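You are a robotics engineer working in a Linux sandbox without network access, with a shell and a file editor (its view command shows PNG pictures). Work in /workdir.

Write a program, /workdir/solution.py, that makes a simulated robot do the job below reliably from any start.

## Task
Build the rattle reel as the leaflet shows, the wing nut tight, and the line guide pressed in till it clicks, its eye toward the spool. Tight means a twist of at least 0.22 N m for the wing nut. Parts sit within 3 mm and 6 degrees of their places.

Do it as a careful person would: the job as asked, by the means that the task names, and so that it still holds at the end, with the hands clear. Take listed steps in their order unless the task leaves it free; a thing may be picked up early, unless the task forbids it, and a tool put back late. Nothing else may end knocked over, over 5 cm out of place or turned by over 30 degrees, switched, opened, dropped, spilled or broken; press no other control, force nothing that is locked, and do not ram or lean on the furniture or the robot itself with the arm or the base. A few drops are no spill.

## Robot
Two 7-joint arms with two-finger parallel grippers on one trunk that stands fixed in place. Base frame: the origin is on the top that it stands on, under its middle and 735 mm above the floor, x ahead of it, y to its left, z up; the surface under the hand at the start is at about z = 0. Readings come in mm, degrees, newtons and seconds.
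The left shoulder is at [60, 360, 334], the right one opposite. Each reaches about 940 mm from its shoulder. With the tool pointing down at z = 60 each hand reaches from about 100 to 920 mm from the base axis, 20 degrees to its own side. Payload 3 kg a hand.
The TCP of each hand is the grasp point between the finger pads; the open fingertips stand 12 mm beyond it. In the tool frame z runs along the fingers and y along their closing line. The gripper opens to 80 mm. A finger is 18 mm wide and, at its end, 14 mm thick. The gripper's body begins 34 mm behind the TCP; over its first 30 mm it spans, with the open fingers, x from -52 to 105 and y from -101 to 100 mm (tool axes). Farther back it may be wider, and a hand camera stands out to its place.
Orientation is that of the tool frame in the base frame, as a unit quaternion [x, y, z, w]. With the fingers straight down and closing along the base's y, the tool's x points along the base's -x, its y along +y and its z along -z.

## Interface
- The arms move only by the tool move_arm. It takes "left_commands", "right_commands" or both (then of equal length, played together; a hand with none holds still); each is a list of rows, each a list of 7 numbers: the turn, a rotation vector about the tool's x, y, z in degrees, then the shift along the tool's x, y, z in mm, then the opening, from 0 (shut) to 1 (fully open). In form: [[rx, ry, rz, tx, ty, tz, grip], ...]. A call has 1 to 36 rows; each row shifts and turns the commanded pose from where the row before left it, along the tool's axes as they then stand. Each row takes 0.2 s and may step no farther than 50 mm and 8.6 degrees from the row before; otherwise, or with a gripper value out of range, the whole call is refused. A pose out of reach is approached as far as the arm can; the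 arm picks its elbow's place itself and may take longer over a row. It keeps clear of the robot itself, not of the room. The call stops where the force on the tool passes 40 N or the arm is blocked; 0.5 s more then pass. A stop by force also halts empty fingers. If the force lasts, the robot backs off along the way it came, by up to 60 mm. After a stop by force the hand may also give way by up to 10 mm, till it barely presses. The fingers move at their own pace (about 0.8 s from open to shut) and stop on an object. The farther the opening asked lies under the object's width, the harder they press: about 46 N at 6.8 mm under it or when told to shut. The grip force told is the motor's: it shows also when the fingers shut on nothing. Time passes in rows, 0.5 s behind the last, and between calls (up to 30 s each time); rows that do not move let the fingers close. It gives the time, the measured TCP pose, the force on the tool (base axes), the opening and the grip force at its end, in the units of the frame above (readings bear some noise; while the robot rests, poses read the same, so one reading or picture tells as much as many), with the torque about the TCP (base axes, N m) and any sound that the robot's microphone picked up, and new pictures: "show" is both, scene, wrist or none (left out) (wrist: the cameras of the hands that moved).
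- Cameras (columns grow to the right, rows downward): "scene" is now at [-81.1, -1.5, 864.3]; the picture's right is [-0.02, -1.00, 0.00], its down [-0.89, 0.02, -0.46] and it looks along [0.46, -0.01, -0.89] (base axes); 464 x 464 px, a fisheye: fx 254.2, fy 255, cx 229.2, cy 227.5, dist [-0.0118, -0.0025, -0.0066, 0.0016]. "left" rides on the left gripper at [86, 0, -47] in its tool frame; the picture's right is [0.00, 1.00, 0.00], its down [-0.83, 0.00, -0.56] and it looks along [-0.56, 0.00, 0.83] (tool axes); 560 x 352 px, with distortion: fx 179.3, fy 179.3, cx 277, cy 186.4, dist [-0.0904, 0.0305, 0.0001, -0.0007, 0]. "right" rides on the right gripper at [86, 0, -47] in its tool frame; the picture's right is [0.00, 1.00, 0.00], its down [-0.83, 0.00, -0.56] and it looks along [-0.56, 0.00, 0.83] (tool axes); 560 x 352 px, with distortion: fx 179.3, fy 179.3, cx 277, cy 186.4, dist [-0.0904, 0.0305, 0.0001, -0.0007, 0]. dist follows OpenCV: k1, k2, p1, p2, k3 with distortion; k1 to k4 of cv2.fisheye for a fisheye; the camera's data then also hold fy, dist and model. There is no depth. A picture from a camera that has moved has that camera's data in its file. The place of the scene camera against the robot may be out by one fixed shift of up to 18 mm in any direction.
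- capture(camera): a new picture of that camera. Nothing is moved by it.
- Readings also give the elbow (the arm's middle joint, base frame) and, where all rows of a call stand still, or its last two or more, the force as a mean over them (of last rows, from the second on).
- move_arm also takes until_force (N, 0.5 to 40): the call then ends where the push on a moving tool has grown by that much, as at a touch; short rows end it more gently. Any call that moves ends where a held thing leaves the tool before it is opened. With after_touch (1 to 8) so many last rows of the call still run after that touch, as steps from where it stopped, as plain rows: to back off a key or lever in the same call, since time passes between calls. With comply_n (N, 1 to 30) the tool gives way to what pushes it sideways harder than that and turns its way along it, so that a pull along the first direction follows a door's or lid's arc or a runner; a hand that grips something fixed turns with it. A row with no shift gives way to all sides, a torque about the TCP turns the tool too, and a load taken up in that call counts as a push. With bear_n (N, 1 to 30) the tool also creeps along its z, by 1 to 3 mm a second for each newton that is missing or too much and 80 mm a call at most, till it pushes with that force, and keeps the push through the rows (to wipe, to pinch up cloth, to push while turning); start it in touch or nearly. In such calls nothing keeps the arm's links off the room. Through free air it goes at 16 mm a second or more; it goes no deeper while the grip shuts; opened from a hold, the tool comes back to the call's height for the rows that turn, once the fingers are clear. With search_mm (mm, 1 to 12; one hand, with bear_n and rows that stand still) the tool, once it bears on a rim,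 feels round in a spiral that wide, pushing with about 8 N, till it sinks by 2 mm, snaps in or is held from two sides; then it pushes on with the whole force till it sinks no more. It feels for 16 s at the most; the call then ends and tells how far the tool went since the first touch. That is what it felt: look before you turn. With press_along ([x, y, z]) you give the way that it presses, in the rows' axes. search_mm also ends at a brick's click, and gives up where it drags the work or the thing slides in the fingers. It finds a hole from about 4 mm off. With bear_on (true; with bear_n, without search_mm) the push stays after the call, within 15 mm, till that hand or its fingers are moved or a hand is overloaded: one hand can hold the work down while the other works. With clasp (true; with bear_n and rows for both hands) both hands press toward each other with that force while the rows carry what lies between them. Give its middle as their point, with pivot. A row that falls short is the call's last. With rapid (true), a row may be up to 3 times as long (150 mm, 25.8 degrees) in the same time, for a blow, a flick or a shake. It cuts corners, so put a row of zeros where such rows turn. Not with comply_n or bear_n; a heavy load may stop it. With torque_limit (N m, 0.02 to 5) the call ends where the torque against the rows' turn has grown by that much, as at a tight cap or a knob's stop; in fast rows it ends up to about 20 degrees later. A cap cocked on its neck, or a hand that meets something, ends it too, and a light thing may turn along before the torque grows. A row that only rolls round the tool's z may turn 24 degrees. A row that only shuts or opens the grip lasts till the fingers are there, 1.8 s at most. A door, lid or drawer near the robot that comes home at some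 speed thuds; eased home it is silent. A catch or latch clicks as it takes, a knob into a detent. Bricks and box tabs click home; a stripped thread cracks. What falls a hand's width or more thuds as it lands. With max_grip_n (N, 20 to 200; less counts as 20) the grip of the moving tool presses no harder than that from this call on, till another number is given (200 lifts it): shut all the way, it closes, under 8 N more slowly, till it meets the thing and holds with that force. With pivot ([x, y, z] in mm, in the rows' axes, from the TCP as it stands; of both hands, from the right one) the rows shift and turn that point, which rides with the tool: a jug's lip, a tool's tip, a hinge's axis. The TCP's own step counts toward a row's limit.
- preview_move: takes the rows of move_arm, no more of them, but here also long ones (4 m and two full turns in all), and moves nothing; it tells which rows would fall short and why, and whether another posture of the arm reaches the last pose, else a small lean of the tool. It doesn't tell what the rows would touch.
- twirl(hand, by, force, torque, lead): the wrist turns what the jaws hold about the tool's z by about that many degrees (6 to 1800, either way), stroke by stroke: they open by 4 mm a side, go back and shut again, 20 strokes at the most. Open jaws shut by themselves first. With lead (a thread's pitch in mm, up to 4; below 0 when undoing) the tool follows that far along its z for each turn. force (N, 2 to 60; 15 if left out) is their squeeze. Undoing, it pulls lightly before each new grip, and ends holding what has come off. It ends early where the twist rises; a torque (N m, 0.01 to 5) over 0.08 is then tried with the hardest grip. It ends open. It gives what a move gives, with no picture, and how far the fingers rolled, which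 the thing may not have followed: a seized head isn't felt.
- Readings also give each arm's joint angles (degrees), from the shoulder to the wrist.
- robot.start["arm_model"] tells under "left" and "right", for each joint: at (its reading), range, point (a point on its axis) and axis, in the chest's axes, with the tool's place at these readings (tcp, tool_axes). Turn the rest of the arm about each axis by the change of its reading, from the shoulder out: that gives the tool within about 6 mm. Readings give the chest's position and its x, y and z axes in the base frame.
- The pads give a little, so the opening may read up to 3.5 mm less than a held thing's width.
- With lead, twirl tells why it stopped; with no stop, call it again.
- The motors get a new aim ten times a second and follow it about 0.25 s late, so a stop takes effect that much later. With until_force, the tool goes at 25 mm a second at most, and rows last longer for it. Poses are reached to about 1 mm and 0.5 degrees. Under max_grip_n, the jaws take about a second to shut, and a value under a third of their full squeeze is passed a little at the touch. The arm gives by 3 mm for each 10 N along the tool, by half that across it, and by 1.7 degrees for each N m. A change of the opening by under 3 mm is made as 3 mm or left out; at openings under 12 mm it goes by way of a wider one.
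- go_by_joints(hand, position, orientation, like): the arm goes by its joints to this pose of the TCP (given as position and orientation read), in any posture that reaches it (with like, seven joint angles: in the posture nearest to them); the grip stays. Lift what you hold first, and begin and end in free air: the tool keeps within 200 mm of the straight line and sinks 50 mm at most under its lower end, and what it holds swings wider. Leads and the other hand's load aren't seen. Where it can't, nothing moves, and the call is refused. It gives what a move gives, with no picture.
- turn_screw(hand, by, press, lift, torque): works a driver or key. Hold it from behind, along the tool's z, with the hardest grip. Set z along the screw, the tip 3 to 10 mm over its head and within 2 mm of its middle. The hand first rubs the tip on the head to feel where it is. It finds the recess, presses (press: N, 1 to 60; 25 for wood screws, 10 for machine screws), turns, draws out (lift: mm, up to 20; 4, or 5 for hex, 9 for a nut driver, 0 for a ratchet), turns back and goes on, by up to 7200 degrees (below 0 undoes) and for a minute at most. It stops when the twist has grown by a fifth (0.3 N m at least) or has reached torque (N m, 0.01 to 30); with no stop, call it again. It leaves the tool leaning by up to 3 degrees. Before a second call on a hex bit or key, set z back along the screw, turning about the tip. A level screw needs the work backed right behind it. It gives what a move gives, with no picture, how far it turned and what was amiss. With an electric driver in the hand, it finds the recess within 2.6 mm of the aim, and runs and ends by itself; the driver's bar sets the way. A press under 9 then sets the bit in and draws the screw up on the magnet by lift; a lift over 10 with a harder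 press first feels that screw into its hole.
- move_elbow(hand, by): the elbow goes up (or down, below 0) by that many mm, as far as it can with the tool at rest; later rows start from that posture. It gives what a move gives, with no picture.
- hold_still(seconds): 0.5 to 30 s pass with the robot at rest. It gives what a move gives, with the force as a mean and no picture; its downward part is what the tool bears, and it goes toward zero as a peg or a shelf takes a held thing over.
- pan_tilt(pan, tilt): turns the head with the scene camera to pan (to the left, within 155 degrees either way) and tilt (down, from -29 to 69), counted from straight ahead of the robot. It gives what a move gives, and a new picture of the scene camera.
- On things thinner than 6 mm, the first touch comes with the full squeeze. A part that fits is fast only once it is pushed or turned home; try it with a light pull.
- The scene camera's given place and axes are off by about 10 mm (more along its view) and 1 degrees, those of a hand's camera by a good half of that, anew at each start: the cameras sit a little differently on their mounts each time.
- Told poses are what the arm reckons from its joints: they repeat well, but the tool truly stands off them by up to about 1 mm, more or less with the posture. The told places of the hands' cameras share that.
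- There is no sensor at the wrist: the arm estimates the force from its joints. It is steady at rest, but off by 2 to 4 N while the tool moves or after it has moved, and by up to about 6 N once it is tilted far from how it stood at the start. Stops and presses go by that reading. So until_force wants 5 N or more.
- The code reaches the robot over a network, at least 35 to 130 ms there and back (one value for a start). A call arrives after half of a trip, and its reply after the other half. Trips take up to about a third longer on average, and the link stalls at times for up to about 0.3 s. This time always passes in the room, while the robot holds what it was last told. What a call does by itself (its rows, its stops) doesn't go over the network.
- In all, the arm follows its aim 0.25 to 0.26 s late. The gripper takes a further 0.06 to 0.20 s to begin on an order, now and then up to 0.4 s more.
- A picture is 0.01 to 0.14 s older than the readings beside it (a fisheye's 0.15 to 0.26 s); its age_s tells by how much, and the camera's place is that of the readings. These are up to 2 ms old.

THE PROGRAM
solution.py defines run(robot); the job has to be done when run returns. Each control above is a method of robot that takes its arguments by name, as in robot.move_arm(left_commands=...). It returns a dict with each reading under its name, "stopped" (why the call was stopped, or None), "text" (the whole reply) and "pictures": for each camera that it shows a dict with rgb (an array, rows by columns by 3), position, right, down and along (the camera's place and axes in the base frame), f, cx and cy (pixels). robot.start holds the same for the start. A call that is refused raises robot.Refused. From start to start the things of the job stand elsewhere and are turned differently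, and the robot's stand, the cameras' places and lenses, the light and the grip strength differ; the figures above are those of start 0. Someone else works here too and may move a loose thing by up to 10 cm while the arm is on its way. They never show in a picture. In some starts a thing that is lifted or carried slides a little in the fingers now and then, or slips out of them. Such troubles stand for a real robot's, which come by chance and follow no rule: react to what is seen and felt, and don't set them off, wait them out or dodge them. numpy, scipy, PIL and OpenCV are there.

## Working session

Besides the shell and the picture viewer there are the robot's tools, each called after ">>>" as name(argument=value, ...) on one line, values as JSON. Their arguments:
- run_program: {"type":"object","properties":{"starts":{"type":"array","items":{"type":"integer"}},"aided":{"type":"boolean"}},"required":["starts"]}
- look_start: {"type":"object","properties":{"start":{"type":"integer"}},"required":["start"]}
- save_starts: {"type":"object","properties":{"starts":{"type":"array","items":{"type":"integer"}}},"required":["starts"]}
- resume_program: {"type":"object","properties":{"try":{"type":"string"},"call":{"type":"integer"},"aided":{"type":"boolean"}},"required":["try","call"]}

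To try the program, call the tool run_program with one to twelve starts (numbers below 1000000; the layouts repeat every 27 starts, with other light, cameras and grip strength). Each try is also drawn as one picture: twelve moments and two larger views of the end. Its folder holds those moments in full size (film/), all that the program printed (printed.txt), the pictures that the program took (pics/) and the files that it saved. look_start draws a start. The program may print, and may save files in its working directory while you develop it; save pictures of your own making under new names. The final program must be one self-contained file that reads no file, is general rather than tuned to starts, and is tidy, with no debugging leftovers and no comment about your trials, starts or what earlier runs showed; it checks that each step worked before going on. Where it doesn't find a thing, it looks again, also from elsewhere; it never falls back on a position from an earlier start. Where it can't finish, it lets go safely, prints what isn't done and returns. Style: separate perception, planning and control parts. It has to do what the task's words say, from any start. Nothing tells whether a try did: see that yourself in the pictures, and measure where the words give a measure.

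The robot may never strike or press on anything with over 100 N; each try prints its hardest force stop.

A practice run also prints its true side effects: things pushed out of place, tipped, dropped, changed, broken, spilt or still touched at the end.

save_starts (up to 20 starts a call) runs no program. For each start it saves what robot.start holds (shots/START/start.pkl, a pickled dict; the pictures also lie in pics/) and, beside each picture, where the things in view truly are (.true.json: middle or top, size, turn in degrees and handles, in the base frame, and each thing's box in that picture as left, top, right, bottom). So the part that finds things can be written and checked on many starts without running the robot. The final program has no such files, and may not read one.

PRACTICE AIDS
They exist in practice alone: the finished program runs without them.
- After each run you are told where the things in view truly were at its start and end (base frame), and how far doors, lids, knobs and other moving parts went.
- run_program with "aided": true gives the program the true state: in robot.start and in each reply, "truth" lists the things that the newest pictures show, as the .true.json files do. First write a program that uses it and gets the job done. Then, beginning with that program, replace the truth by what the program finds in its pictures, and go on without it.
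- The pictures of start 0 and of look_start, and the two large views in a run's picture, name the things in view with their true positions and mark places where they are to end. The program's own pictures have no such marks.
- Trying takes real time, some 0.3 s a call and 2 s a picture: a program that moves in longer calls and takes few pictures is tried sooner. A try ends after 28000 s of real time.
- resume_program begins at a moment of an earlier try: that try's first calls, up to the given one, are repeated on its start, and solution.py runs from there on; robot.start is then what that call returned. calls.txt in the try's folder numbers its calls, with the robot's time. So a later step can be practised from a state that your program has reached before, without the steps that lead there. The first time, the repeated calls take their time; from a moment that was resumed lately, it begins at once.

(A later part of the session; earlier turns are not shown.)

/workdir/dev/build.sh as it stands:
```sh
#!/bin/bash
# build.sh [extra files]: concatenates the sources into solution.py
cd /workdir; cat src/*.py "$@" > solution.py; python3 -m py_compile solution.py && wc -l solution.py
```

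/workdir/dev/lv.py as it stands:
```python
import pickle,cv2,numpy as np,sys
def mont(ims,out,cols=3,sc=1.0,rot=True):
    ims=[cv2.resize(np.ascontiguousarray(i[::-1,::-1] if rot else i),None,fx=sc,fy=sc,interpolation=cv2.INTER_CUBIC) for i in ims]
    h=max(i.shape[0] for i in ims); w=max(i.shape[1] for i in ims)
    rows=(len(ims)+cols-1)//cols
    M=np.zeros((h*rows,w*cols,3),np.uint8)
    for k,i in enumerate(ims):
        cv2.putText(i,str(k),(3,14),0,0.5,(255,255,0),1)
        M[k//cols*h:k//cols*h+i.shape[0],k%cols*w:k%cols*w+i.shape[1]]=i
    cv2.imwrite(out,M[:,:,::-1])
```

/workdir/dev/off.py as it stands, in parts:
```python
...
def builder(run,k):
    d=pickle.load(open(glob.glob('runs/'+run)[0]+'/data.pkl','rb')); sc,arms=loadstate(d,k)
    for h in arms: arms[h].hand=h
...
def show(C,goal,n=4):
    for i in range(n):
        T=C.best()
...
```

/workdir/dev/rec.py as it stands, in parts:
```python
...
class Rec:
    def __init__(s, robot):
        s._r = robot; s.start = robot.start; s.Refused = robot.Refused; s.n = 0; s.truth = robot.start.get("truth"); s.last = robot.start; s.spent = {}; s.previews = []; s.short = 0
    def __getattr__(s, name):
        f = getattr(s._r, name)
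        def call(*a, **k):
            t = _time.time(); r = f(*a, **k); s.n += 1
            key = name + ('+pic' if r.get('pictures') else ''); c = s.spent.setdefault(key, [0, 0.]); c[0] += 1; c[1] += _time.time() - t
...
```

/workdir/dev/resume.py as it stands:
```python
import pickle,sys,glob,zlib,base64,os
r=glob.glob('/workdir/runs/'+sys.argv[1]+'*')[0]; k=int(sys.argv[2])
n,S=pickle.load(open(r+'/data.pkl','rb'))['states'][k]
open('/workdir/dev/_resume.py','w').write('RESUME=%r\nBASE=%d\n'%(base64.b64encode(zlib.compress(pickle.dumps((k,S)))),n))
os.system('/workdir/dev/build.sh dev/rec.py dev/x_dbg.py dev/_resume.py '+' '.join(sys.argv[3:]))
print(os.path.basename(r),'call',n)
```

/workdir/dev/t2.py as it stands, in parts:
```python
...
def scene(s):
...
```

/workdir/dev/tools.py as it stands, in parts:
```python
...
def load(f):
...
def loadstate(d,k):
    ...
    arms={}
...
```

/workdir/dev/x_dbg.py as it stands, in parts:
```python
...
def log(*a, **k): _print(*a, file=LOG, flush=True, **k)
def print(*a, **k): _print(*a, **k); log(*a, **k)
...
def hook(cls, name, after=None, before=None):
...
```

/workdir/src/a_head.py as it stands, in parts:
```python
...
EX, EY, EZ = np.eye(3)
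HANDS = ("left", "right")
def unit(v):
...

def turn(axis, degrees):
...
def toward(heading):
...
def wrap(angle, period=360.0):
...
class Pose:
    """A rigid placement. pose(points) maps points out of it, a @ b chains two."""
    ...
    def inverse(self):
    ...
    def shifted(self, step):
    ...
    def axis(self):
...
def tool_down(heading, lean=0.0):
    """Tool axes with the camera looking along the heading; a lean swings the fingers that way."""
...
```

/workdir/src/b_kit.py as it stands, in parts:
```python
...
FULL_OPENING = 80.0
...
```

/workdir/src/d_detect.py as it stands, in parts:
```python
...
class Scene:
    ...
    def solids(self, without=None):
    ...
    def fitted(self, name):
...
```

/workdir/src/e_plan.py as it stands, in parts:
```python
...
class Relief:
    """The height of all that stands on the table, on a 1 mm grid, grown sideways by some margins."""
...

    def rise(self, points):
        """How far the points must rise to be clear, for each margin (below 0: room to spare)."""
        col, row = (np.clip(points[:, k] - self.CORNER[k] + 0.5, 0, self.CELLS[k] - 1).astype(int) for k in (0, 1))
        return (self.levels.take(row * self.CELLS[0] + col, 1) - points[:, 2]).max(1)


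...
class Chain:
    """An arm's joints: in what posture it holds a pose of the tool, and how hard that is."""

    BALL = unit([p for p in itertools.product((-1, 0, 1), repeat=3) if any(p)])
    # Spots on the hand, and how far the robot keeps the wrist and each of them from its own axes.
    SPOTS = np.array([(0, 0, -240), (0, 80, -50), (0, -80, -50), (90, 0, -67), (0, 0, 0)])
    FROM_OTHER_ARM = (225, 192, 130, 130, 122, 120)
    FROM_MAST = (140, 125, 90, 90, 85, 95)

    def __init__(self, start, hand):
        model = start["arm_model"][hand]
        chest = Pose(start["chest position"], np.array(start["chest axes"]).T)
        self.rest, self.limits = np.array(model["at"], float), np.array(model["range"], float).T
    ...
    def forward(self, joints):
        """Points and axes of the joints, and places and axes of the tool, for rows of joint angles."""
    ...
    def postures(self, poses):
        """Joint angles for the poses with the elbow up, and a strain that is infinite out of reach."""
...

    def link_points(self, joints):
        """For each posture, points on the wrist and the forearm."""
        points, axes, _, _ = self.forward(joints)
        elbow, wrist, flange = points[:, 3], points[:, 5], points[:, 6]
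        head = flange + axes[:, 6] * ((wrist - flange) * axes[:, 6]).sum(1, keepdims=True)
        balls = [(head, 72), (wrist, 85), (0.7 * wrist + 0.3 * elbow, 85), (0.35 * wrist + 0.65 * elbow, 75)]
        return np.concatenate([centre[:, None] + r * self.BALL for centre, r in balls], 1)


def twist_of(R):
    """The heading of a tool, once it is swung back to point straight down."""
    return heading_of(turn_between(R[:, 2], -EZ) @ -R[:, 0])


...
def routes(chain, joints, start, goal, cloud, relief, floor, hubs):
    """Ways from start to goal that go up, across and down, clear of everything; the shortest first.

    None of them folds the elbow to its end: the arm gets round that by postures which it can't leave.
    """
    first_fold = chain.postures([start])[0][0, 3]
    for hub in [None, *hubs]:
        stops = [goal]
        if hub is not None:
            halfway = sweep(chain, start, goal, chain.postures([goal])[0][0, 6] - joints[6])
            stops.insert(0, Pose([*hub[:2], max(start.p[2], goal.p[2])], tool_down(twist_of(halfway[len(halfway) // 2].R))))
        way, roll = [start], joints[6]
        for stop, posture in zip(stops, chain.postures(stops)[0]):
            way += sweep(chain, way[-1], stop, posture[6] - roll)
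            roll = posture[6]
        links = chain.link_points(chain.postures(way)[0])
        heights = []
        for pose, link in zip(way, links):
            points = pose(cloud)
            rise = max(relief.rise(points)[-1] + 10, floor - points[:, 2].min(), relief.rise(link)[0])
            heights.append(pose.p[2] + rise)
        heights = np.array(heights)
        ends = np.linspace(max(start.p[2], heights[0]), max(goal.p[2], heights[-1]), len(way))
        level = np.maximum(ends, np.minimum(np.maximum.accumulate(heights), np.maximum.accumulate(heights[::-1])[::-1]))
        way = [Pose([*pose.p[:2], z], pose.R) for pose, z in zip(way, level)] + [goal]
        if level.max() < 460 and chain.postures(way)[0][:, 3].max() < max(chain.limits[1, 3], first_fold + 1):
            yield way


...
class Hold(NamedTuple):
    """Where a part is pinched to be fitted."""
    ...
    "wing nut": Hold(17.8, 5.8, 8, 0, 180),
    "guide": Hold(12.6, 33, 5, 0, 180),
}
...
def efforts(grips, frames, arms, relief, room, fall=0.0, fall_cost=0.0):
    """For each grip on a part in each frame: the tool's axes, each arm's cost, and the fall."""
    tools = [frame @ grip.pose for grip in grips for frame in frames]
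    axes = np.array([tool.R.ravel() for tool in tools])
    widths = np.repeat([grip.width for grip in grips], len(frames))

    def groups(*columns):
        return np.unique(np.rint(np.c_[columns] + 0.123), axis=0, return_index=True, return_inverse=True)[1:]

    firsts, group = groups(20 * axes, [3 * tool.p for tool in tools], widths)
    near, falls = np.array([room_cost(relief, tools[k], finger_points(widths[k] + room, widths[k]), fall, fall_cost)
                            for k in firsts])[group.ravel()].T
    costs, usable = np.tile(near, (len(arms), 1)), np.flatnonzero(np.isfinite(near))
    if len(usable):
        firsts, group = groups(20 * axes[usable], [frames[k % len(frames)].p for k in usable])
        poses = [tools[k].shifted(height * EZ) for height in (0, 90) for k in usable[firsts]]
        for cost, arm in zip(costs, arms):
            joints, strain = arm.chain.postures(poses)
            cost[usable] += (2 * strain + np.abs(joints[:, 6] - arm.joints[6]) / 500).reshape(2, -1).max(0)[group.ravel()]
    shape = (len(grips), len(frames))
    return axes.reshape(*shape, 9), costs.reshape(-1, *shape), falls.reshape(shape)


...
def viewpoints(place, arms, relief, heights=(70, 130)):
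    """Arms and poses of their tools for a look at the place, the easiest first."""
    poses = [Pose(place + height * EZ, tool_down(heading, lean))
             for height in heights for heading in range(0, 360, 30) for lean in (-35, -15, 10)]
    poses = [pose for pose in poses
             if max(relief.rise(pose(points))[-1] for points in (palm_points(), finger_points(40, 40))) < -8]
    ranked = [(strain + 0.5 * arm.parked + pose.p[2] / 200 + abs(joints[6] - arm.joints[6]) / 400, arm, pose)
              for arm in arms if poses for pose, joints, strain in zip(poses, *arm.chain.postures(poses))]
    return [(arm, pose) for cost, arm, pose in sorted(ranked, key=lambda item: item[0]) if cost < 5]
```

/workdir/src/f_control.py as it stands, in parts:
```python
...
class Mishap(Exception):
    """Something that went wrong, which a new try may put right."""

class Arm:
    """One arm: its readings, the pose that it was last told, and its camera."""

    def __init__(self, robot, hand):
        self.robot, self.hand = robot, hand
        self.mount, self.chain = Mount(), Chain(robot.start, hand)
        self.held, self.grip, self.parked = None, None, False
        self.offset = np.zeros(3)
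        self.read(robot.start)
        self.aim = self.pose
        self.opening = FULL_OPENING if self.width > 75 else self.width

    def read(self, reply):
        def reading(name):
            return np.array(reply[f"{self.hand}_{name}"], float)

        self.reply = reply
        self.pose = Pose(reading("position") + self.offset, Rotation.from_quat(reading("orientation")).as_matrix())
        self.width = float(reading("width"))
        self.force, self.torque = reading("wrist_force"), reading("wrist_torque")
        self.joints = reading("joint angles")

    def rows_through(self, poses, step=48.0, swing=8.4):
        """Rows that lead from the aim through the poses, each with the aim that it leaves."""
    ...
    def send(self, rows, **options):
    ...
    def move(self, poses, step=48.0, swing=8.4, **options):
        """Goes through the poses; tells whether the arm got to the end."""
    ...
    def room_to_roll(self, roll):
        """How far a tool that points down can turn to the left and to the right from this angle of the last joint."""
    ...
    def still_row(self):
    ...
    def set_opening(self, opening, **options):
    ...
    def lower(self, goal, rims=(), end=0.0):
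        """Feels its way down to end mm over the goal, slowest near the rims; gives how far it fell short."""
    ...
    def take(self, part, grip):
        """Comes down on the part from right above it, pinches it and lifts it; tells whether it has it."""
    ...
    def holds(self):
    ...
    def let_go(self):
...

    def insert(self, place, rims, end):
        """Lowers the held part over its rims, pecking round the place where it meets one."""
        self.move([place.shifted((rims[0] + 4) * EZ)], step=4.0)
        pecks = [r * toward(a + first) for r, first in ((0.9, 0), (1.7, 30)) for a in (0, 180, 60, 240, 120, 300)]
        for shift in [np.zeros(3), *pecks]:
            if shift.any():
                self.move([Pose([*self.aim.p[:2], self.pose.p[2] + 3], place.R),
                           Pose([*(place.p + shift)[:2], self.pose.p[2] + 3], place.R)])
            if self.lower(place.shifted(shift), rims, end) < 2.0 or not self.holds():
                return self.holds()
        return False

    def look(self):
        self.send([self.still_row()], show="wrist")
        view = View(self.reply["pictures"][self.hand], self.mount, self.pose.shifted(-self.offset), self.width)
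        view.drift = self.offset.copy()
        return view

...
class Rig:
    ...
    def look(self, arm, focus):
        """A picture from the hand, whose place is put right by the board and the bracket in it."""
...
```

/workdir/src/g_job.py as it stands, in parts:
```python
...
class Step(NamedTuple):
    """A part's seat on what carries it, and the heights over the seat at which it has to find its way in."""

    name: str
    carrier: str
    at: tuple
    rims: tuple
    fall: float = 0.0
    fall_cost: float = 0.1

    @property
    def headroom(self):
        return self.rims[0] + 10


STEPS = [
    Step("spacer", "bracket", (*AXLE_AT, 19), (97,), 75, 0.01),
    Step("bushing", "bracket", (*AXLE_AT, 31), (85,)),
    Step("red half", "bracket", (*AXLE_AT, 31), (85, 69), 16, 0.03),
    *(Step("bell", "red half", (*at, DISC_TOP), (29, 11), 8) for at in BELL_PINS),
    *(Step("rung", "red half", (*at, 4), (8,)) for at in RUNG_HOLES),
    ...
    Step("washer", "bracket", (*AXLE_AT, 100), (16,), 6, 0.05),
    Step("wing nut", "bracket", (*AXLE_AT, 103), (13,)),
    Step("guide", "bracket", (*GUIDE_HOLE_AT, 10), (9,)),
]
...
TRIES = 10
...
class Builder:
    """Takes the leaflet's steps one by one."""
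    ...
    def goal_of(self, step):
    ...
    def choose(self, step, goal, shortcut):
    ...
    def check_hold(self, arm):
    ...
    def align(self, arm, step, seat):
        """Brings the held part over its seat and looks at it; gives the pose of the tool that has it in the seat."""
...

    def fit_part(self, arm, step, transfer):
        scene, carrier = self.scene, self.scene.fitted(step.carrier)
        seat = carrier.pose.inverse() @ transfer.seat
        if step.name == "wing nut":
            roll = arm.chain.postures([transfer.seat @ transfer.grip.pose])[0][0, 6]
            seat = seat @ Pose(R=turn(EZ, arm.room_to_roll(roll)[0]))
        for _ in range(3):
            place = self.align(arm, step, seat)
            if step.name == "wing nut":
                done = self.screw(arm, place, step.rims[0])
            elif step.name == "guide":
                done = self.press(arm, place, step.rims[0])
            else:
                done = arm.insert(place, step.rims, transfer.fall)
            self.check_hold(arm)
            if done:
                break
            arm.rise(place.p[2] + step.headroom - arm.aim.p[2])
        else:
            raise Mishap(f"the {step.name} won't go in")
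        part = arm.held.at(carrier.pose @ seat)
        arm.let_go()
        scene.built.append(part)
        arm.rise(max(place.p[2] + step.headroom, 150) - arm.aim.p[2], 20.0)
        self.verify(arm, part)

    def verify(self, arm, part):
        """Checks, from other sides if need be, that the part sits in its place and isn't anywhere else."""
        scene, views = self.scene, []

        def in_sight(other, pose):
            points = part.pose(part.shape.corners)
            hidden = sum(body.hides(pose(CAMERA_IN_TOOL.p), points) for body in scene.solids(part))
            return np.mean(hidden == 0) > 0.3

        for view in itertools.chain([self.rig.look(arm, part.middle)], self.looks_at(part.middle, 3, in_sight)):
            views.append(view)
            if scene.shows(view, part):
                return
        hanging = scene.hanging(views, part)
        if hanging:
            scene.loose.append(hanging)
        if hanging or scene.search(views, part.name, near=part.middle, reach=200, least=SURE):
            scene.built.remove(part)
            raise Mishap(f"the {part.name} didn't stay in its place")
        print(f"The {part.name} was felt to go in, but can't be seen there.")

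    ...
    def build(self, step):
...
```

```bash
cd /workdir/dev && cat off.py; cat > t.py <<'EOF'
from tools import *
d=pickle.load(open('/workdir/runs/018_start6/data.pkl','rb')); sc,arms=loadstate(d,14)
ch=arms['left'].chain
P,A,at,R=ch.forward(np.array([[43.4,76.3,39.9,56.4,-74.4,37.8,-125.3]]))
print(P[0],A[0],at)
top=sc.axle+116*EZ; print(top)
W=P[0,5]; 
# wrist centre: nearest point of axis 6 to axis 5
print('rel', (top-W)@A[0,5], (top-W)@A[0,4], (top-W)@np.cross(A[0,4],A[0,5]))
print(ch.limits, ch.postures([Pose(at[0],R[0])]))
EOF
python3 t.py; cd ..; ls runs/026_start6/film
```

```text
import sys,time; sys.path.insert(0,'dev')
from tools import *
def builder(run,k):
    d=pickle.load(open(glob.glob('runs/'+run)[0]+'/data.pkl','rb')); sc,arms=loadstate(d,k)
    for h in arms: arms[h].hand=h
    B=Builder.__new__(Builder); B.scene=sc; B.arms=arms; B.last_seen={}; return B
def show(C,goal,n=4):
    for i in range(n):
        T=C.best()
        if T is None: print('  none'); break
        a,b=C.part.pose@T.grip.pose,T.seat@T.grip.pose
        print('  ','direct' if C.goal is goal else 'aside',T.hand,'c%.1f'%T.cost,'pick hd %.0f'%twist_of(a.R),a.axis,'place',b.p.round(),'hd %.0f'%twist_of(b.R),b.axis,'tilt %.0f'%T.seat.tilt); C.reject(T,False)
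if __name__=='__main__':
  for run,k in (('016_start5',5),('016_start6',5),('015_start5',14)):
    B=builder(run,k); step=STEPS[k]; goal=B.goal_of(step); t=time.time()
    print(run,[(b.middle.round(),round(b.pose.tilt),b.pose.axis) for b in B.scene.loose if b.name==step.name])
    try: C=B.choose(step,goal,True); show(C,goal)
    except Mishap as m: print(m)
    print(time.time()-t)
[[  59.93  360.01  333.9 ]
 [  59.93  360.01  333.9 ]
 [ 283.09  149.07  408.79]
 [ 257.57  100.31  347.3 ]
 [ 371.54 -249.35  209.55]
 [ 371.54 -249.35  209.55]
 [ 388.42 -370.67  144.81]] [[ 0.    0.   -1.  ]
 [ 0.69  0.73  0.  ]
 [-0.71  0.67 -0.24]
 [ 0.64  0.45 -0.62]
 [-0.13  0.86  0.49]
 [ 0.9  -0.1   0.42]
 [-0.36  0.38  0.86]] [[ 424.19 -408.26   59.32]]
[ 303.77 -214.49  128.58]
rel -98.5710796679711 -0.542742771255035 51.447132344479435
[[-164.  -99. -164.    6. -164.  -33. -209.]
 [ 164.   99.  164.  174.  164.  179.  119.]] (array([[  64.67,   67.93,    0.  ,   60.78,  -24.23,   23.22, -141.24]]), array([0.]))
00_630s.png
01_630s.png
02_630s.png
03_630s.png
04_630s.png
05_630s.png
06_649s.png
07_649s.png
08_649s.png
09_649s.png
10_649s.png
11_649s.png
```

```bash
cd /workdir/dev && cat > t.py <<'EOF'
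from tools import *
d=pickle.load(open('/workdir/runs/018_start6/data.pkl','rb')); sc,arms=loadstate(d,14)
for h in HANDS:
  rows=[]
  for f in glob.glob('/workdir/runs/01[2-9]*/data.pkl'):
    for p in pickle.load(open(f,'rb')).get('previews',[]):
        if p[0]==h: rows.append((*p[1],*p[2],*p[3]))
  X=np.unique(np.array(rows),axis=0); X=X[X[:,2]<200]; ch=arms[h].chain
  poses=[Pose(x[:3],Rotation.from_quat(x[3:7]).as_matrix()) for x in X]; J0,s=ch.postures(poses); J=X[:,7:]
  A0=ch.forward(J0)[1][:,5]; A=ch.forward(J)[1][:,5]; ax=np.array([p.axis for p in poses])
  roll=np.degrees(np.arctan2((np.cross(A0,A)*ax).sum(1),(A0*A).sum(1)))
  print(h,len(X))
  for lo in range(-210,120,30):
    m=(J0[:,6]>=lo)&(J0[:,6]<lo+30)
    if m.sum(): print(lo,m.sum(),'J3',np.percentile(J[m,2],[2,25,50,75,98]).round(),'roll',np.percentile(roll[m],[2,25,50,75,98]).round())
  F=np.c_[J0[:,[0,4,6]],np.ones(len(J0))]; c=np.linalg.lstsq(F,J[:,2],rcond=None)[0]; print(c,np.std(F@c-J[:,2]),np.std(J[:,2]))
EOF
python3 t.py
```

```text
left 312
-210 1 J3 [6. 6. 6. 6. 6.] roll [5. 5. 5. 5. 5.]
-180 3 J3 [3. 3. 3. 4. 4.] roll [2. 2. 2. 3. 3.]
-150 13 J3 [ 6.  8. 12. 24. 48.] roll [-9. -3. -2.  4. 14.]
-120 27 J3 [-12.  -7.  32.  51.  68.] roll [-8. -1.  2. 14. 30.]
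-90 41 J3 [-11.  22.  27.  43.  59.] roll [-18.   8.  11.  17.  29.]
-60 48 J3 [-24. -13.  24.  40.  51.] roll [-14.  -4.   8.  17.  82.]
-30 24 J3 [-12.  22.  31.  37.  48.] roll [-9.  1.  8. 12. 35.]
0 76 J3 [-28.  11.  21.  37.  59.] roll [-11.   4.  10.  14.  24.]
30 51 J3 [-34. -31.  -3.  18.  37.] roll [-18. -15.  -2.   8.  16.]
60 23 J3 [-33. -30. -23.  10.  23.] roll [-32.  -6.  -5.   2.   8.]
90 5 J3 [-29. -28. -28.  19.  20.] roll [-36. -35. -35.   9.  10.]
[  0.93   0.12  -0.13 -48.8 ] 23.37586606860036 26.84006696356792
right 203
-150 6 J3 [-108. -107.  -17.   74.  129.] roll [-1. -1. -1. -1. 34.]
-120 17 J3 [  5.   6.  21.  71. 132.] roll [-46. -24.   2.   6.  17.]
-90 5 J3 [ 32.  49.  54.  56. 123.] roll [-34. -30. -20.   1.  20.]
-60 28 J3 [-58.  12.  25.  49. 113.] roll [-42.  -2.   0.   2.  79.]
-30 15 J3 [ -1.  13.  35.  86. 110.] roll [-12.  -5.   0.  36.  60.]
0 48 J3 [-42.   9.  38.  54. 123.] roll [-32. -16.  -2.   3.  26.]
30 77 J3 [-120.   14.   60.   81.  127.] roll [-70. -25.  -2.   0.  15.]
60 7 J3 [-0. 18. 46. 50. 54.] roll [-55. -33. -11.   0.   1.]
[ 0.57 -0.19  0.15 34.97] 47.19274494287383 51.475730614452985
```

```bash
cd /workdir && python3 - <<'EOF'
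import re
p='src/e_plan.py'; s=open(p).read()
s=s.replace('''    def rise(self, points):
        """How far the points must rise to be clear, for each margin (below 0: room to spare)."""
        col, row = (np.clip(points[:, k] - self.CORNER[k] + 0.5, 0, self.CELLS[k] - 1).astype(int) for k in (0, 1))
        return (self.levels.take(row * self.CELLS[0] + col, 1) - points[:, 2]).max(1)
''','''    def rise(self, points, margins=slice(None)):
        """How far a cloud of points (or each of many) must rise to be clear, for each margin; below 0: room to spare."""
        col, row = (np.clip(points[..., k] - self.CORNER[k] + 0.5, 0, self.CELLS[k] - 1).astype(int) for k in (0, 1))
        return (self.levels[margins].take(row * self.CELLS[0] + col, -1) - points[..., 2]).max(-1)
''')
s=s.replace('''    BALL = unit([p for p in itertools.product((-1, 0, 1), repeat=3) if any(p)])
''','''    BOWL = np.array([turn(toward(a), tip) @ -EZ for tip, step in ((0, 360), (30, 60), (60, 36), (90, 30))
                     for a in range(0, 360, step)])
''')
old=s[s.index('    def link_points'):s.index('def twist_of')]
s=s.replace(old,'''    def link_points(self, joints, swivels=(0,)):
        """For each posture, points on the underside of the wrist and the forearm, swivelled about the tool's axis."""
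        points, axes, _, _ = self.forward(joints)
        wrist, flange, up, across = points[:, 5], points[:, 6], axes[:, 4], axes[:, 5]
        head = flange + axes[:, 6] * ((wrist - flange) * axes[:, 6]).sum(1, keepdims=True)
        balls = [(head, 60), (wrist + 220 * up, 60), (wrist + 290 * up, 60), (points[:, 3], 70)]
        for swivel in swivels:
            spin = Rotation.from_rotvec(swivel * axes[:, 6], degrees=True)
            balls += [(head + spin.apply(wrist - head + along * up - aside * across), 48)
                      for along, aside in ((0, -5), (0, 40), (0, 85), (70, 80), (140, 55))]
        return np.concatenate([centre[:, None] + r * self.BOWL for centre, r in balls], 1)

    def link_cost(self, joints, relief):
        """What it costs that the links are near to things; the arm picks its swivel itself."""
        upright_rise, any_rise = (relief.rise(self.link_points(joints, swivels), -1) for swivels in ((0,), (-40, 40)))
        return np.where(upright_rise > -5, np.inf, 7 * np.clip(any_rise / 15 + 0.7, 0, 1))


''')
s=s.replace('''        links = chain.link_points(chain.postures(way)[0])
        heights = []
        for pose, link in zip(way, links):
            points = pose(cloud)
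            rise = max(relief.rise(points)[-1] + 10, floor - points[:, 2].min(), relief.rise(link)[0])
            heights.append(pose.p[2] + rise)
        heights = np.array(heights)
''','''        links, points = chain.link_points(chain.postures(way)[0], (-40, 0, 40)), np.array([pose(cloud) for pose in way])
        rises = [relief.rise(points, -1) + 10, floor - points[:, :, 2].min(1), relief.rise(links, -1) + 15]
        heights = [pose.p[2] for pose in way] + np.max(rises, 0)
''')
s=s.replace('''            cost[usable] += (2 * strain + np.abs(joints[:, 6] - arm.joints[6]) / 500).reshape(2, -1).max(0)[group.ravel()]
''','''            ease = (2 * strain + np.abs(joints[:, 6] - arm.joints[6]) / 500).reshape(2, -1).max(0)
            cost[usable] += (ease + arm.chain.link_cost(joints[:len(firsts)], relief))[group.ravel()]
''')
s=s.replace("relief.rise(pose(points))[-1] for points","relief.rise(pose(points), -1) for points")
open(p,'w').write(s)
EOF
cat > dev/t.py <<'EOF'
import sys; sys.path.insert(0,'dev')
from off import *
B=builder('018_start6',14)
ch=B.arms['left'].chain
print(Relief(B.scene.solids()).rise(ch.link_points(np.array([[43.4,76.3,39.9,56.4,-74.4,37.8,-125.3]]))))
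for k in (15,14,13,12,11,8,6,5,2):
    B=builder('018_start6',min(k,14)); step=STEPS[k]; goal=B.goal_of(step); t=time.time()
    C=B.choose(step,goal,True); print(step.name, round(time.time()-t,1)); show(C,goal,6 if k==15 else 1)
EOF
python3 dev/t.py
```

```text
[[-16.71]
 [-16.71]
 [ -4.41]
 [ -4.41]]
guide 0.3
   direct left c3.1 pick hd 135 [ 0.36 -0.36 -0.86] place [ 243. -153.   58.] hd 135 [ 0.36 -0.36 -0.86] tilt 0
   direct left c3.2 pick hd -45 [ 0.24 -0.24 -0.94] place [ 243. -154.   59.] hd -45 [ 0.24 -0.24 -0.94] tilt 0
   direct left c6.0 pick hd 135 [ 0.24 -0.24 -0.94] place [ 243. -154.   59.] hd 135 [ 0.24 -0.24 -0.94] tilt 0
  none
wing nut 0.3
   direct left c0.3 pick hd -23 [ 0.04 -0.02 -1.  ] place [ 304. -214.  129.] hd -30 [ 0.  0. -1.] tilt 0
washer 1.6
   direct left c0.6 pick hd -120 [ 0.  0. -1.] place [ 304. -214.  122.] hd -45 [ 0.  0. -1.] tilt 0
cream half 1.6
   direct left c0.1 pick hd -53 [ 0.  0. -1.] place [ 305. -216.  113.] hd -48 [ 0.  0. -1.] tilt 0
rung 2.0
   direct left c0.7 pick hd -45 [ 0.12 -0.12 -0.98] place [ 341. -202.   98.] hd -130 [-0.11 -0.13 -0.98] tilt 0
rung 5.9
   direct left c0.0 pick hd -15 [ 0.  0. -1.] place [ 268. -228.   98.] hd -27 [ 0.  0. -1.] tilt 0
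rung 6.3
   direct left c0.1 pick hd -15 [ 0.  0. -1.] place [ 312. -180.   98.] hd -56 [ 0.  0. -1.] tilt 0
bell 1.5
   direct left c1.9 pick hd -104 [ 0.09  0.33 -0.94] place [ 330. -222.   72.] hd -11 [-0.34  0.07 -0.94] tilt 0
red half 3.0
   direct left c3.4 pick hd -68 [-0.12  0.31 -0.94] place [ 303. -213.   91.] hd -67 [-0.13  0.32 -0.94] tilt 0
```

```bash
cd /workdir && python3 - <<'EOF'
p='src/e_plan.py'; s=open(p).read()
s=s.replace("along * up - aside * across), 48)","along * up - aside * across), 54)").replace("((0,), (-40, 40))","((0,), (-50, -25, 25, 50))").replace("(-40, 0, 40))","(-50, 0, 50))")
s=s.replace('"guide": Hold(12.6, 33, 5, 0, 180)','"guide": Hold(12.6, 33, 5)')
open(p,'w').write(s)
EOF
python3 dev/t.py
```

```text
[[-11.51]
 [-11.51]
 [  0.79]
 [  0.79]]
guide 3.4
   direct left c2.5 pick hd -90 [-0.   -0.52 -0.86] place [ 247. -153.   59.] hd -90 [ 0.   -0.52 -0.86] tilt 0
   direct left c3.2 pick hd 135 [ 0.24 -0.24 -0.94] place [ 243. -154.   59.] hd 135 [ 0.24 -0.24 -0.94] tilt 0
   direct left c4.0 pick hd -45 [ 0.24 -0.24 -0.94] place [ 243. -154.   59.] hd -45 [ 0.24 -0.24 -0.94] tilt 0
   direct left c4.8 pick hd 75 [-0.21 -0.78 -0.59] place [ 249. -151.   58.] hd 75 [-0.21 -0.78 -0.59] tilt 0
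   direct left c7.8 pick hd 150 [ 0.45 -0.26 -0.86] place [ 240. -154.   57.] hd 150 [ 0.45 -0.26 -0.86] tilt 0
   direct left c9.2 pick hd -90 [-0.   -0.34 -0.94] place [ 247. -151.   58.] hd -90 [ 0.   -0.34 -0.94] tilt 0
wing nut 0.3
   direct left c0.3 pick hd -23 [ 0.04 -0.02 -1.  ] place [ 304. -214.  129.] hd -30 [ 0.  0. -1.] tilt 0
washer 1.7
   direct left c0.6 pick hd -120 [ 0.  0. -1.] place [ 304. -214.  122.] hd -45 [ 0.  0. -1.] tilt 0
cream half 1.8
   direct left c0.1 pick hd -53 [ 0.  0. -1.] place [ 305. -216.  113.] hd -48 [ 0.  0. -1.] tilt 0
rung 2.2
   direct left c0.7 pick hd -45 [ 0.12 -0.12 -0.98] place [ 341. -202.   98.] hd -130 [-0.11 -0.13 -0.98] tilt 0
rung 6.4
   direct left c0.0 pick hd -15 [ 0.  0. -1.] place [ 268. -228.   98.] hd -27 [ 0.  0. -1.] tilt 0
rung 6.7
   direct left c0.1 pick hd -15 [ 0.  0. -1.] place [ 312. -180.   98.] hd -56 [ 0.  0. -1.] tilt 0
bell 1.5
   direct left c1.9 pick hd -104 [ 0.09  0.33 -0.94] place [ 330. -222.   72.] hd -11 [-0.34  0.07 -0.94] tilt 0
red half 3.1
   direct left c3.4 pick hd -68 [-0.12  0.31 -0.94] place [ 303. -213.   91.] hd -67 [-0.13  0.32 -0.94] tilt 0
```

```bash
cd /workdir && cat > dev/x_e.py <<'EOF'
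def screw(self, arm, place, rim):
    arm.lower(place, (rim,), rim - 7); print('touch', arm.pose.p - place.p, arm.force, arm.joints[6])
    arm.send([[0, 0, 15, 0, 0, 0, 0]] * 18, bear_n=5, torque_limit=0.25); total = 270
    print('first', arm.pose.p - place.p, arm.force)
    z = arm.pose.p[2]
    for stroke in range(16):
        arm.set_opening(50)
        arm.aim = arm.pose
        arm.move([Pose([*place.p[:2], z - 1.25 * (total - 270 + 90) / 360], tool_down(twist_of(arm.pose.R)))])
        if stroke % 3 == 0: arm.look(); print([(t['centre'], t['yaw'], t['tilt']) for t in self.robot.truth if t['name'] == 'wing nut'], end=' ')
        arm.move([arm.aim @ Pose(R=turn(EZ, -k)) for k in (90, 180)], swing=23)
        arm.set_opening(0); t0 = twist_of(arm.pose.R); tq = arm.torque[2]
        n = 36 if total > 1500 else 12
        arm.send([[0, 0, 180 / n, 0, 0, 0, 0]] * n, torque_limit=0.25)
        d = (t0 - twist_of(arm.pose.R)) % 360; total += d
        print(stroke, round(total), arm.pose.p - place.p, arm.force, tq, arm.torque[2], arm.width, (arm.reply["stopped"] or '')[:20])
        if arm.reply["stopped"]: break
    t0 = twist_of(arm.pose.R); print('N', self.robot.n)
    for k in range(30):
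        arm.send([[0, 0, 1.5, 0, 0, 0, 0]] + [[0] * 7] * 3)
        print(' %.1f:%.2f' % (wrap(t0 - twist_of(arm.pose.R)), arm.torque[2]), arm.reply.get('sound', ''), end='')
        if arm.torque[2] > 0.55: break
    arm.set_opening(30); print(' open', arm.torque, twist_of(arm.pose.R) - t0)
    arm.aim = arm.pose
    return True
def press(self, arm, place, rim):
    print("  short", arm.lower(place, (rim,)), arm.pose.p - place.p, arm.force)
    for k in range(16):
        arm.move([arm.aim.shifted(-1 * EZ)]); 
        print("  ", k, arm.pose.p - place.p, arm.force, arm.reply['stopped'], [l for l in arm.reply['text'].split('\n') if 'sound' in l or 'click' in l], [k for k in arm.reply if 'sound' in k])
        if arm.force[2] > 32: break
    return True
def experiment(B):
    global TRIES; TRIES = 1
    Builder.screw = screw; Builder.press = press; B.build(STEPS[14]); B.build(STEPS[15])
EOF
python3 dev/resume.py 018_start6 14 dev/x_e.py
```

```text
2118 solution.py
018_start6 call 399
```

>>> resume_program(try="018_start6", call=399, aided=true)

```text
start 6: the program ran to its end; ended at 876 s after 130 calls; force stops 0; side effects: none; picture: runs/027_start6/film.png
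truly, at the start (base frame, mm): spool spacer middle [339.0, -129.0, 18.0], turned -168.0 degrees; spool bushing middle [377.0, -111.0, 47.0], turned -45.0 degrees; red spool half middle [144.0, -69.0, 34.0], turned -45.0 degrees; cream spool half middle [238.0, 26.0, 24.0], turned -45.0 degrees; reel bell middle [171.0, -267.0, 7.0], turned -179.0 degrees; reel bell middle [301.0, -409.0, 9.0], turned -159.0 degrees; spool rung middle [451.0, -249.0, 42.0], turned -45.0 degrees; spool rung middle [487.0, -284.0, 42.0], turned -45.0 degrees; spool rung middle [522.0, -320.0, 42.0], turned -45.0 degrees; spool rung middle [490.0, -210.0, 42.0], turned -45.0 degrees; spool rung middle [525.0, -245.0, 42.0], turned -45.0 degrees; spool rung middle [561.0, -281.0, 42.0], turned -45.0 degrees; drag washer middle [419.0, -153.0, 22.0], turned -45.0 degrees; wing nut middle [327.0, -371.0, 22.0], turned 62.0 degrees; line guide middle [430.0, -411.0, 49.0], turned -45.0 degrees; reel leaflet middle [504.0, 27.0, 133.0], turned -45.0 degrees
truly, at the end (base frame, mm): red spool half middle [303.0, -216.0, 65.0], turned -41.0 degrees; cream spool half middle [304.0, -216.0, 99.0], turned 22.0 degrees; reel bell middle [290.0, -232.0, 64.0], turned 126.0 degrees; reel bell middle [296.0, -196.0, 64.0], turned -94.0 degrees; spool rung middle [310.0, -179.0, 73.0], turned -85.0 degrees; spool rung middle [274.0, -192.0, 73.0], turned -59.0 degrees; spool rung middle [268.0, -229.0, 73.0], turned -58.0 degrees; drag washer middle [304.0, -216.0, 113.0], turned 28.0 degrees; wing nut middle [304.0, -216.0, 125.0], turned -169.0 degrees; line guide middle [247.0, -159.0, 52.0], turned -44.0 degrees; reel bracket middle [288.0, -200.0, 70.0], turned -45.0 degrees; reel parts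 board middle [320.0, -168.0, 18.0], turned -45.0 degrees; reel leaflet middle [504.0, 27.0, 133.0], turned -45.0 degrees
touch [-0.4 -0.2  8.9] [-1.4 -0.5  0.2] 112.5
first [ 0.1 -0.2  7.9] [-1.1  0.5  5.7]
[([305.0, -215.0, 132.0], -54.0, 0)] 0 450 [0.3 0.7 5.2] [-0.8 -1.1  0. ] 0.28 0.02 17.0 
1 631 [0.1 0.5 6.6] [-1.5 -2.2 -1.3] -0.02 -0.02 16.8 
2 811 [-0.2  0.1  5.9] [-2.4 -0.9 -0.4] 0.02 0.05 16.8 
[([305.0, -215.0, 130.0], 126.0, 0)] 3 991 [-0.2 -0.   5.4] [-2.8 -0.7 -1.1] 0.17 0.13 16.8 
4 1171 [0.4 0.7 4.5] [-1.4 -1.1 -0.1] 0.02 0.11 16.8 
5 1351 [ 0.2 -0.   4.4] [-1.1  0.6  0.6] 0.01 0.14 16.6 
[([305.0, -215.0, 128.0], -53.0, 0)] 6 1531 [0.6 0.5 2.6] [-0.7 -0.9  1.1] 0.15 0.05 17.0 
7 1711 [-0.5 -0.1  2.7] [-1.9 -0.1 -0.7] 0.03 0.1 16.8 
8 1891 [0.  0.1 1.7] [-1.3  0.7 -1.3] 0.02 0.13 17.0 
[([305.0, -216.0, 126.0], 128.0, 0)] 9 2071 [-0.3  0.1  0.8] [-1.7 -1.8  0. ] 0.18 0.09 17.0 
10 2202 [ 0.2 -0.4  1.2] [ 0.2 -1.7  0. ] 0.12 0.01 15.8 stopped in row 27 (l
N 471
 0.7:0.32  2.5:0.26  3.8:0.35  5.5:0.31  6.8:0.30  8.4:0.26  9.9:0.28  11.4:0.35  12.8:0.49  14.2:0.55  15.6:0.48  17.0:0.46  18.2:0.56  open [ 0.4 -0.1  0.1] -19.354369011968686
The wing nut was felt to go in, but can't be seen there.
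  short 1.0251903717794946 [0.5 0.  1. ] [-1.   0.2  0.9]
   0 [ 0.6 -0.1  0.9] [-0.9  0.3  2.9] None [] []
   1 [ 0.6 -0.2  0.8] [-0.9  0.9  5.7] None [] []
   2 [ 0.7 -0.3  0.8] [-1.1  2.   8. ] None [] []
   3 [ 0.7 -0.4  0.7] [-1.3  2.4 10.5] None [] []
   4 [ 0.8 -0.5  0.7] [-1.4  3.2 13.2] None [] []
   5 [ 0.6 -0.6  0.5] [-1.6  4.2 15.4] None [] []
   6 [ 0.5 -0.6  0.5] [-0.2  2.7 17.4] None [] []
   7 [ 0.4 -0.6  0.5] [-0.6  3.  17.2] None [] []
   8 [ 0.5 -0.8  0.5] [-1.5  5.2 20.2] None [] []
   9 [ 0.4 -0.8  0.4] [-0.7  4.4 22.2] None [] []
   10 [ 0.5 -0.2 -0.5] [-2.8  6.9 22.7] None [] []
   11 [ 0.5 -0.3 -0.5] [-2.7  7.5 25.1] None [] []
   12 [ 0.5 -0.4 -0.6] [-2.7  7.9 27.3] None [] []
   13 [ 0.5 -0.6 -0.6] [-3.1  9.1 30.1] None [] []
   14 [ 0.5 -0.7 -0.6] [-3.1  9.6 32.4] None [] []
END call 529 t 876 short 0
```

```bash
cd /workdir && python3 - <<'EOF'
p='dev/rec.py'; s=open(p).read()
s=s.replace("""                s.last = r
""","""                s.last = r
                odd = [l for l in r['text'].split('\\n') if l and not l.startswith(('left', 'right', 'time', 'chest', 'head', 'stopped in'))]
                if odd: log('  ODD', s.n, odd, [q for q in r if not q.startswith(('left', 'right', 'time', 'chest', 'head', 'stopped', 'text', 'truth', 'pictures'))])
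""")
open(p,'w').write(s)
EOF
cat > dev/x_e.py <<'EOF'
def experiment(B):
    arm = B.arms['left']; arm.opening = 0; t0 = twist_of(arm.pose.R)
    for k in range(40):
        arm.send([[0, 0, 1.5, 0, 0, 0, 0]] + [[0] * 7] * 3, show='wrist' if k % 3 == 0 else 'none')
        print(' %.1f:%.2f' % (wrap(t0 - twist_of(arm.pose.R)), arm.torque[2]), arm.width, *([t['yaw'] for t in B.robot.truth if t['name'] == 'wing nut'] if k % 3 == 0 else []), end=';')
        if arm.torque[2] > 1.3: break
    arm.set_opening(50); print(' open', arm.torque); arm.rise(40)
EOF
python3 dev/resume.py 018_start6 14 dev/x_e.py
```

```text
2092 solution.py
018_start6 call 399
```

>>> resume_program(try="027_start6", call=471, aided=true)

```text
start 6: the program ran to its end; ended at 853 s after 41 calls; force stops 0; side effects: none; picture: runs/028_start6/film.png
truly, at the start (base frame, mm): spool spacer middle [339.0, -129.0, 18.0], turned -168.0 degrees; spool bushing middle [377.0, -111.0, 47.0], turned -45.0 degrees; red spool half middle [144.0, -69.0, 34.0], turned -45.0 degrees; cream spool half middle [238.0, 26.0, 24.0], turned -45.0 degrees; reel bell middle [171.0, -267.0, 7.0], turned -179.0 degrees; reel bell middle [301.0, -409.0, 9.0], turned -159.0 degrees; spool rung middle [451.0, -249.0, 42.0], turned -45.0 degrees; spool rung middle [487.0, -284.0, 42.0], turned -45.0 degrees; spool rung middle [522.0, -320.0, 42.0], turned -45.0 degrees; spool rung middle [490.0, -210.0, 42.0], turned -45.0 degrees; spool rung middle [525.0, -245.0, 42.0], turned -45.0 degrees; spool rung middle [561.0, -281.0, 42.0], turned -45.0 degrees; drag washer middle [419.0, -153.0, 22.0], turned -45.0 degrees; wing nut middle [327.0, -371.0, 22.0], turned 62.0 degrees; line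 guide middle [430.0, -411.0, 49.0], turned -45.0 degrees; reel leaflet middle [504.0, 27.0, 133.0], turned -45.0 degrees
truly, at the end (base frame, mm): red spool half middle [305.0, -216.0, 65.0], turned -42.0 degrees; cream spool half middle [305.0, -215.0, 99.0], turned 21.0 degrees; spool rung middle [341.0, -203.0, 73.0], turned -132.0 degrees; spool rung middle [269.0, -228.0, 73.0], turned -60.0 degrees; spool rung middle [298.0, -253.0, 73.0], turned -105.0 degrees; spool rung middle [334.0, -240.0, 73.0], turned -58.0 degrees; drag washer middle [305.0, -216.0, 113.0], turned 25.0 degrees; wing nut middle [305.0, -216.0, 125.0], turned 155.0 degrees; reel bracket middle [289.0, -200.0, 70.0], turned -46.0 degrees; reel parts board middle [321.0, -168.0, 18.0], turned -45.0 degrees; reel leaflet middle [504.0, 27.0, 133.0], turned -45.0 degrees
 0.7:0.32 15.8 -160.0; 2.5:0.25 15.8; 3.8:0.34 16.0; 5.5:0.30 16.2 -161.0; 6.7:0.33 16.3; 8.5:0.26 16.3; 9.7:0.27 16.5 -162.0; 11.2:0.34 16.5; 12.6:0.46 16.5; 14.0:0.54 16.6 -166.0; 15.4:0.46 16.6; 16.9:0.50 16.6; 18.3:0.59 16.6 -169.0; 19.8:0.50 16.6; 21.4:0.51 16.6; 23.0:0.53 16.6 -174.0; 24.2:0.62 16.6; 25.9:0.67 16.6; 27.4:0.64 16.6 -178.0; 28.6:0.75 16.8; 30.1:0.67 16.8; 31.7:0.75 16.8 178.0; 33.1:0.69 16.8; 34.6:0.75 16.8; 35.9:0.76 17.0 174.0; 37.4:0.94 17.0; 38.8:0.96 17.0; 40.3:0.99 17.0 170.0; 42.0:1.02 17.0; 43.3:0.99 17.0; 44.7:1.01 17.0 166.0; 46.3:1.05 17.0; 47.7:1.03 17.1; 49.1:1.03 17.1 162.0; 50.6:1.09 17.1; 52.0:1.10 17.1; 53.4:1.14 17.3 158.0; 54.9:1.17 17.3; 56.5:1.34 17.3; open [ 0.2 -0.2  0.1]
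END call 440 t 853 short 0
```

```bash
cd /workdir && grep -o "ODD.*" runs/028_start6/log.txt | cut -c1-200 | head -8
```

```text
(no output)
```

```bash
cd /workdir && python3 - <<'EOF'
p='src/f_control.py'; s=open(p).read()
s=s.replace('''class Arm:
    """One arm: its readings, the pose that it was last told, and its camera."""

''','''class Arm:
    """One arm: its readings, the pose that it was last told, and its camera."""

    PITCH = 1.25  # of the axle's thread
    TIGHT = 0.55  # N m as read; the reading may be 0.2 over the true twist

''')
s=s.replace('''        self.held, self.grip, self.parked = None, None, False
''','''        self.held, self.grip, self.parked, self.clicked = None, None, False, False
''')
s=s.replace('''        self.joints = reading("joint angles")
''','''        self.joints = reading("joint angles")
        self.clicked |= "click" in reply["text"]
''')
old=s[s.index('    def insert(self'):s.index('    def look(self):\n        self.send')]
s=s.replace(old,'''    def height_over(self, place):
        return self.pose.p[2] - place.p[2]

    def insert(self, place, rims, end):
        """Lowers the held part over its rims, pecking round the place where it meets one; tells whether it is in."""
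        self.move([place.shifted((rims[0] + 4) * EZ)], step=4.0)
        pecks = [r * toward(a + first) for r, first in ((0.9, 0), (1.7, 30)) for a in (0, 180, 60, 240, 120, 300)]
        for shift in [np.zeros(3), *pecks]:
            if shift.any():
                self.move([Pose([*self.aim.p[:2], self.pose.p[2] + 3], place.R),
                           Pose([*(place.p + shift)[:2], self.pose.p[2] + 3], place.R)])
            self.lower(place.shifted(shift), rims, end)
            if self.height_over(place) < max(end + 2.0, rims[-1] - 4.0) or not self.holds():
                return self.holds()
        return False

    def roll(self, by, row=12.0, rest=0, **options):
        """Turns the tool clockwise about its own axis; gives how far it got."""
        before, count = twist_of(self.pose.R), int(np.ceil(by / row))
        self.send([[0, 0, by / count, 0, 0, 0, self.opening / FULL_OPENING]] * count + [self.still_row()] * rest, **options)
        self.aim = self.pose
        return by / 2 + wrap(before - twist_of(self.pose.R) - by / 2)

    def stroke(self):
        """Turns the held nut by half a turn, or on till it is tight; gives how far, and whether it is tight."""
        turned = 0.0
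        for _ in range(60):
            if self.torque[2] > self.TIGHT and turned:
                return turned, True
            if (self.torque[2] > 0.2 or self.reply["stopped"]) and 0 < turned < 230:
                turned += self.roll(3.0, rest=3)
            elif turned < 177:
                turned += self.roll(180 - turned, torque_limit=0.25)
            else:
                break
        return turned, False

    def screw_down(self, place):
        """Turns the nut, which sits on the start of its thread, stroke by stroke; tells whether it got tight."""
        self.lower(place, (9,), 5.0)
        turned = self.roll(180, bear_n=5, torque_limit=0.4)
        height = self.height_over(place)
        for _ in range(20):
            self.set_opening(50)
            self.aim = self.pose
            over = Pose([*place.p[:2], place.p[2] + max(height, 0.8)], tool_down(twist_of(self.pose.R)))
            back = [over @ Pose(R=turn(EZ, -angle)) for angle in ((90, 180) if turned > 90 else (0,))]
            self.move([over, *back], swing=8.4)
            self.move(back[-1:])
            self.set_opening(0)
            if not self.holds():
                return False
            turned, tight = self.stroke()
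            height -= self.PITCH * turned / 360
            if tight:
                return True
        return False

    def press_home(self, place):
        """Presses the held part down, each time harder, till it clicks; tells whether it did."""
        self.clicked = False
        for force in (20, 28, 36, 40):
            self.move([place.shifted(-25 * EZ)], step=1.5, until_force=force)
            log('  press', force, self.pose.p - place.p, self.force, self.clicked)
            if self.clicked:
                break
        return self.clicked

''')
open(p,'w').write(s)

p='src/g_job.py'; s=open(p).read()
s=s[:s.index('\n    def screw(self, arm, place, rim):')]
old=s[s.index('    def fit_part'):s.index('    def verify')]
s=s.replace(old,'''    def fit_part(self, arm, step, transfer):
        scene, carrier = self.scene, self.scene.fitted(step.carrier)
        seat = carrier.pose.inverse() @ transfer.seat
        if step.name == "wing nut":
            roll = arm.chain.postures([transfer.seat @ transfer.grip.pose])[0][0, 6]
            seat = seat @ Pose(R=turn(EZ, arm.room_to_roll(roll)[0] - 35))
        for _ in range(3):
            place = self.align(arm, step, seat)
            done = arm.insert(place, step.rims, max(transfer.fall, step.gap))
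            self.check_hold(arm)
            if done:
                break
            arm.rise(place.p[2] + step.headroom - arm.aim.p[2])
        else:
            raise Mishap(f"the {step.name} won't go in")
        if step.name == "wing nut":
            print('  tight', arm.screw_down(place), arm.torque, arm.pose.p - place.p)
        elif step.name == "guide":
            print('  clicked', arm.press_home(place))
        part = arm.held.at(carrier.pose @ seat)
        arm.let_go()
        scene.built.append(part)
        arm.rise(max(place.p[2] + step.headroom, 150) - arm.aim.p[2], 20.0)
        self.verify(arm, part)

''')
s=s.replace('''    fall_cost: float = 0.1

    @property''','''    fall_cost: float = 0.1
    gap: float = 0.0

    @property''')
s=s.replace('''103), (13,)),''','''103), (13,), gap=10),''').replace('''10), (9,)),''','''10), (9,), gap=4),''')
open(p,'w').write(s)
EOF
cat > dev/x_e.py <<'EOF'
def experiment(B):
    global TRIES; TRIES = 1
    hook(Arm, 'stroke', lambda arm, r, b: log('  stroke', r, arm.pose.p, arm.force, arm.torque[2], arm.width, arm.joints[[2, 6]]))
    B.build(STEPS[14]); B.build(STEPS[15])
EOF
python3 dev/resume.py 018_start6 14 dev/x_e.py
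```

```text
2137 solution.py
018_start6 call 399
```

>>> resume_program(try="018_start6", call=399, aided=true)

```text
start 6: the program ran to its end; ended at 911 s after 137 calls; force stops 1, the hardest at 40 N; side effects: none; picture: runs/029_start6/film.png
truly, at the start (base frame, mm): spool spacer middle [339.0, -129.0, 18.0], turned -168.0 degrees; spool bushing middle [377.0, -111.0, 47.0], turned -45.0 degrees; red spool half middle [144.0, -69.0, 34.0], turned -45.0 degrees; cream spool half middle [238.0, 26.0, 24.0], turned -45.0 degrees; reel bell middle [171.0, -267.0, 7.0], turned -179.0 degrees; reel bell middle [301.0, -409.0, 9.0], turned -159.0 degrees; spool rung middle [451.0, -249.0, 42.0], turned -45.0 degrees; spool rung middle [487.0, -284.0, 42.0], turned -45.0 degrees; spool rung middle [522.0, -320.0, 42.0], turned -45.0 degrees; spool rung middle [490.0, -210.0, 42.0], turned -45.0 degrees; spool rung middle [525.0, -245.0, 42.0], turned -45.0 degrees; spool rung middle [561.0, -281.0, 42.0], turned -45.0 degrees; drag washer middle [419.0, -153.0, 22.0], turned -45.0 degrees; wing nut middle [327.0, -371.0, 22.0], turned 62.0 degrees; line guide middle [430.0, -411.0, 49.0], turned -45.0 degrees; reel leaflet middle [504.0, 27.0, 133.0], turned -45.0 degrees
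truly, at the end (base frame, mm): red spool half middle [304.0, -216.0, 65.0], turned -42.0 degrees; cream spool half middle [305.0, -216.0, 99.0], turned 21.0 degrees; line guide middle [507.0, -231.0, 36.0], turned 58.0 degrees; reel parts board middle [321.0, -168.0, 18.0], turned -45.0 degrees; reel bracket middle [289.0, -200.0, 70.0], turned -45.0 degrees; reel leaflet middle [504.0, 27.0, 133.0], turned -45.0 degrees; orange cloth middle [659.0, -479.0, 22.0], its own corners [[566.0, -492.0, 13.0], [646.0, -501.0, 1.0], [671.0, -584.0, 20.0], [679.0, -371.0, 1.0]], 25% lying open
  tight True [ 0.2 -0.3  0.6] [-0.2  0.4  1.7]
The wing nut was felt to go in, but can't be seen there.
Trying again: the arm didn't get there with the guide.
FAIL at  ne 2035, in build     raise Stuck(f"the {step.name} isn't in its place") <run_path>.Stuck: the guide isn't in its place
```

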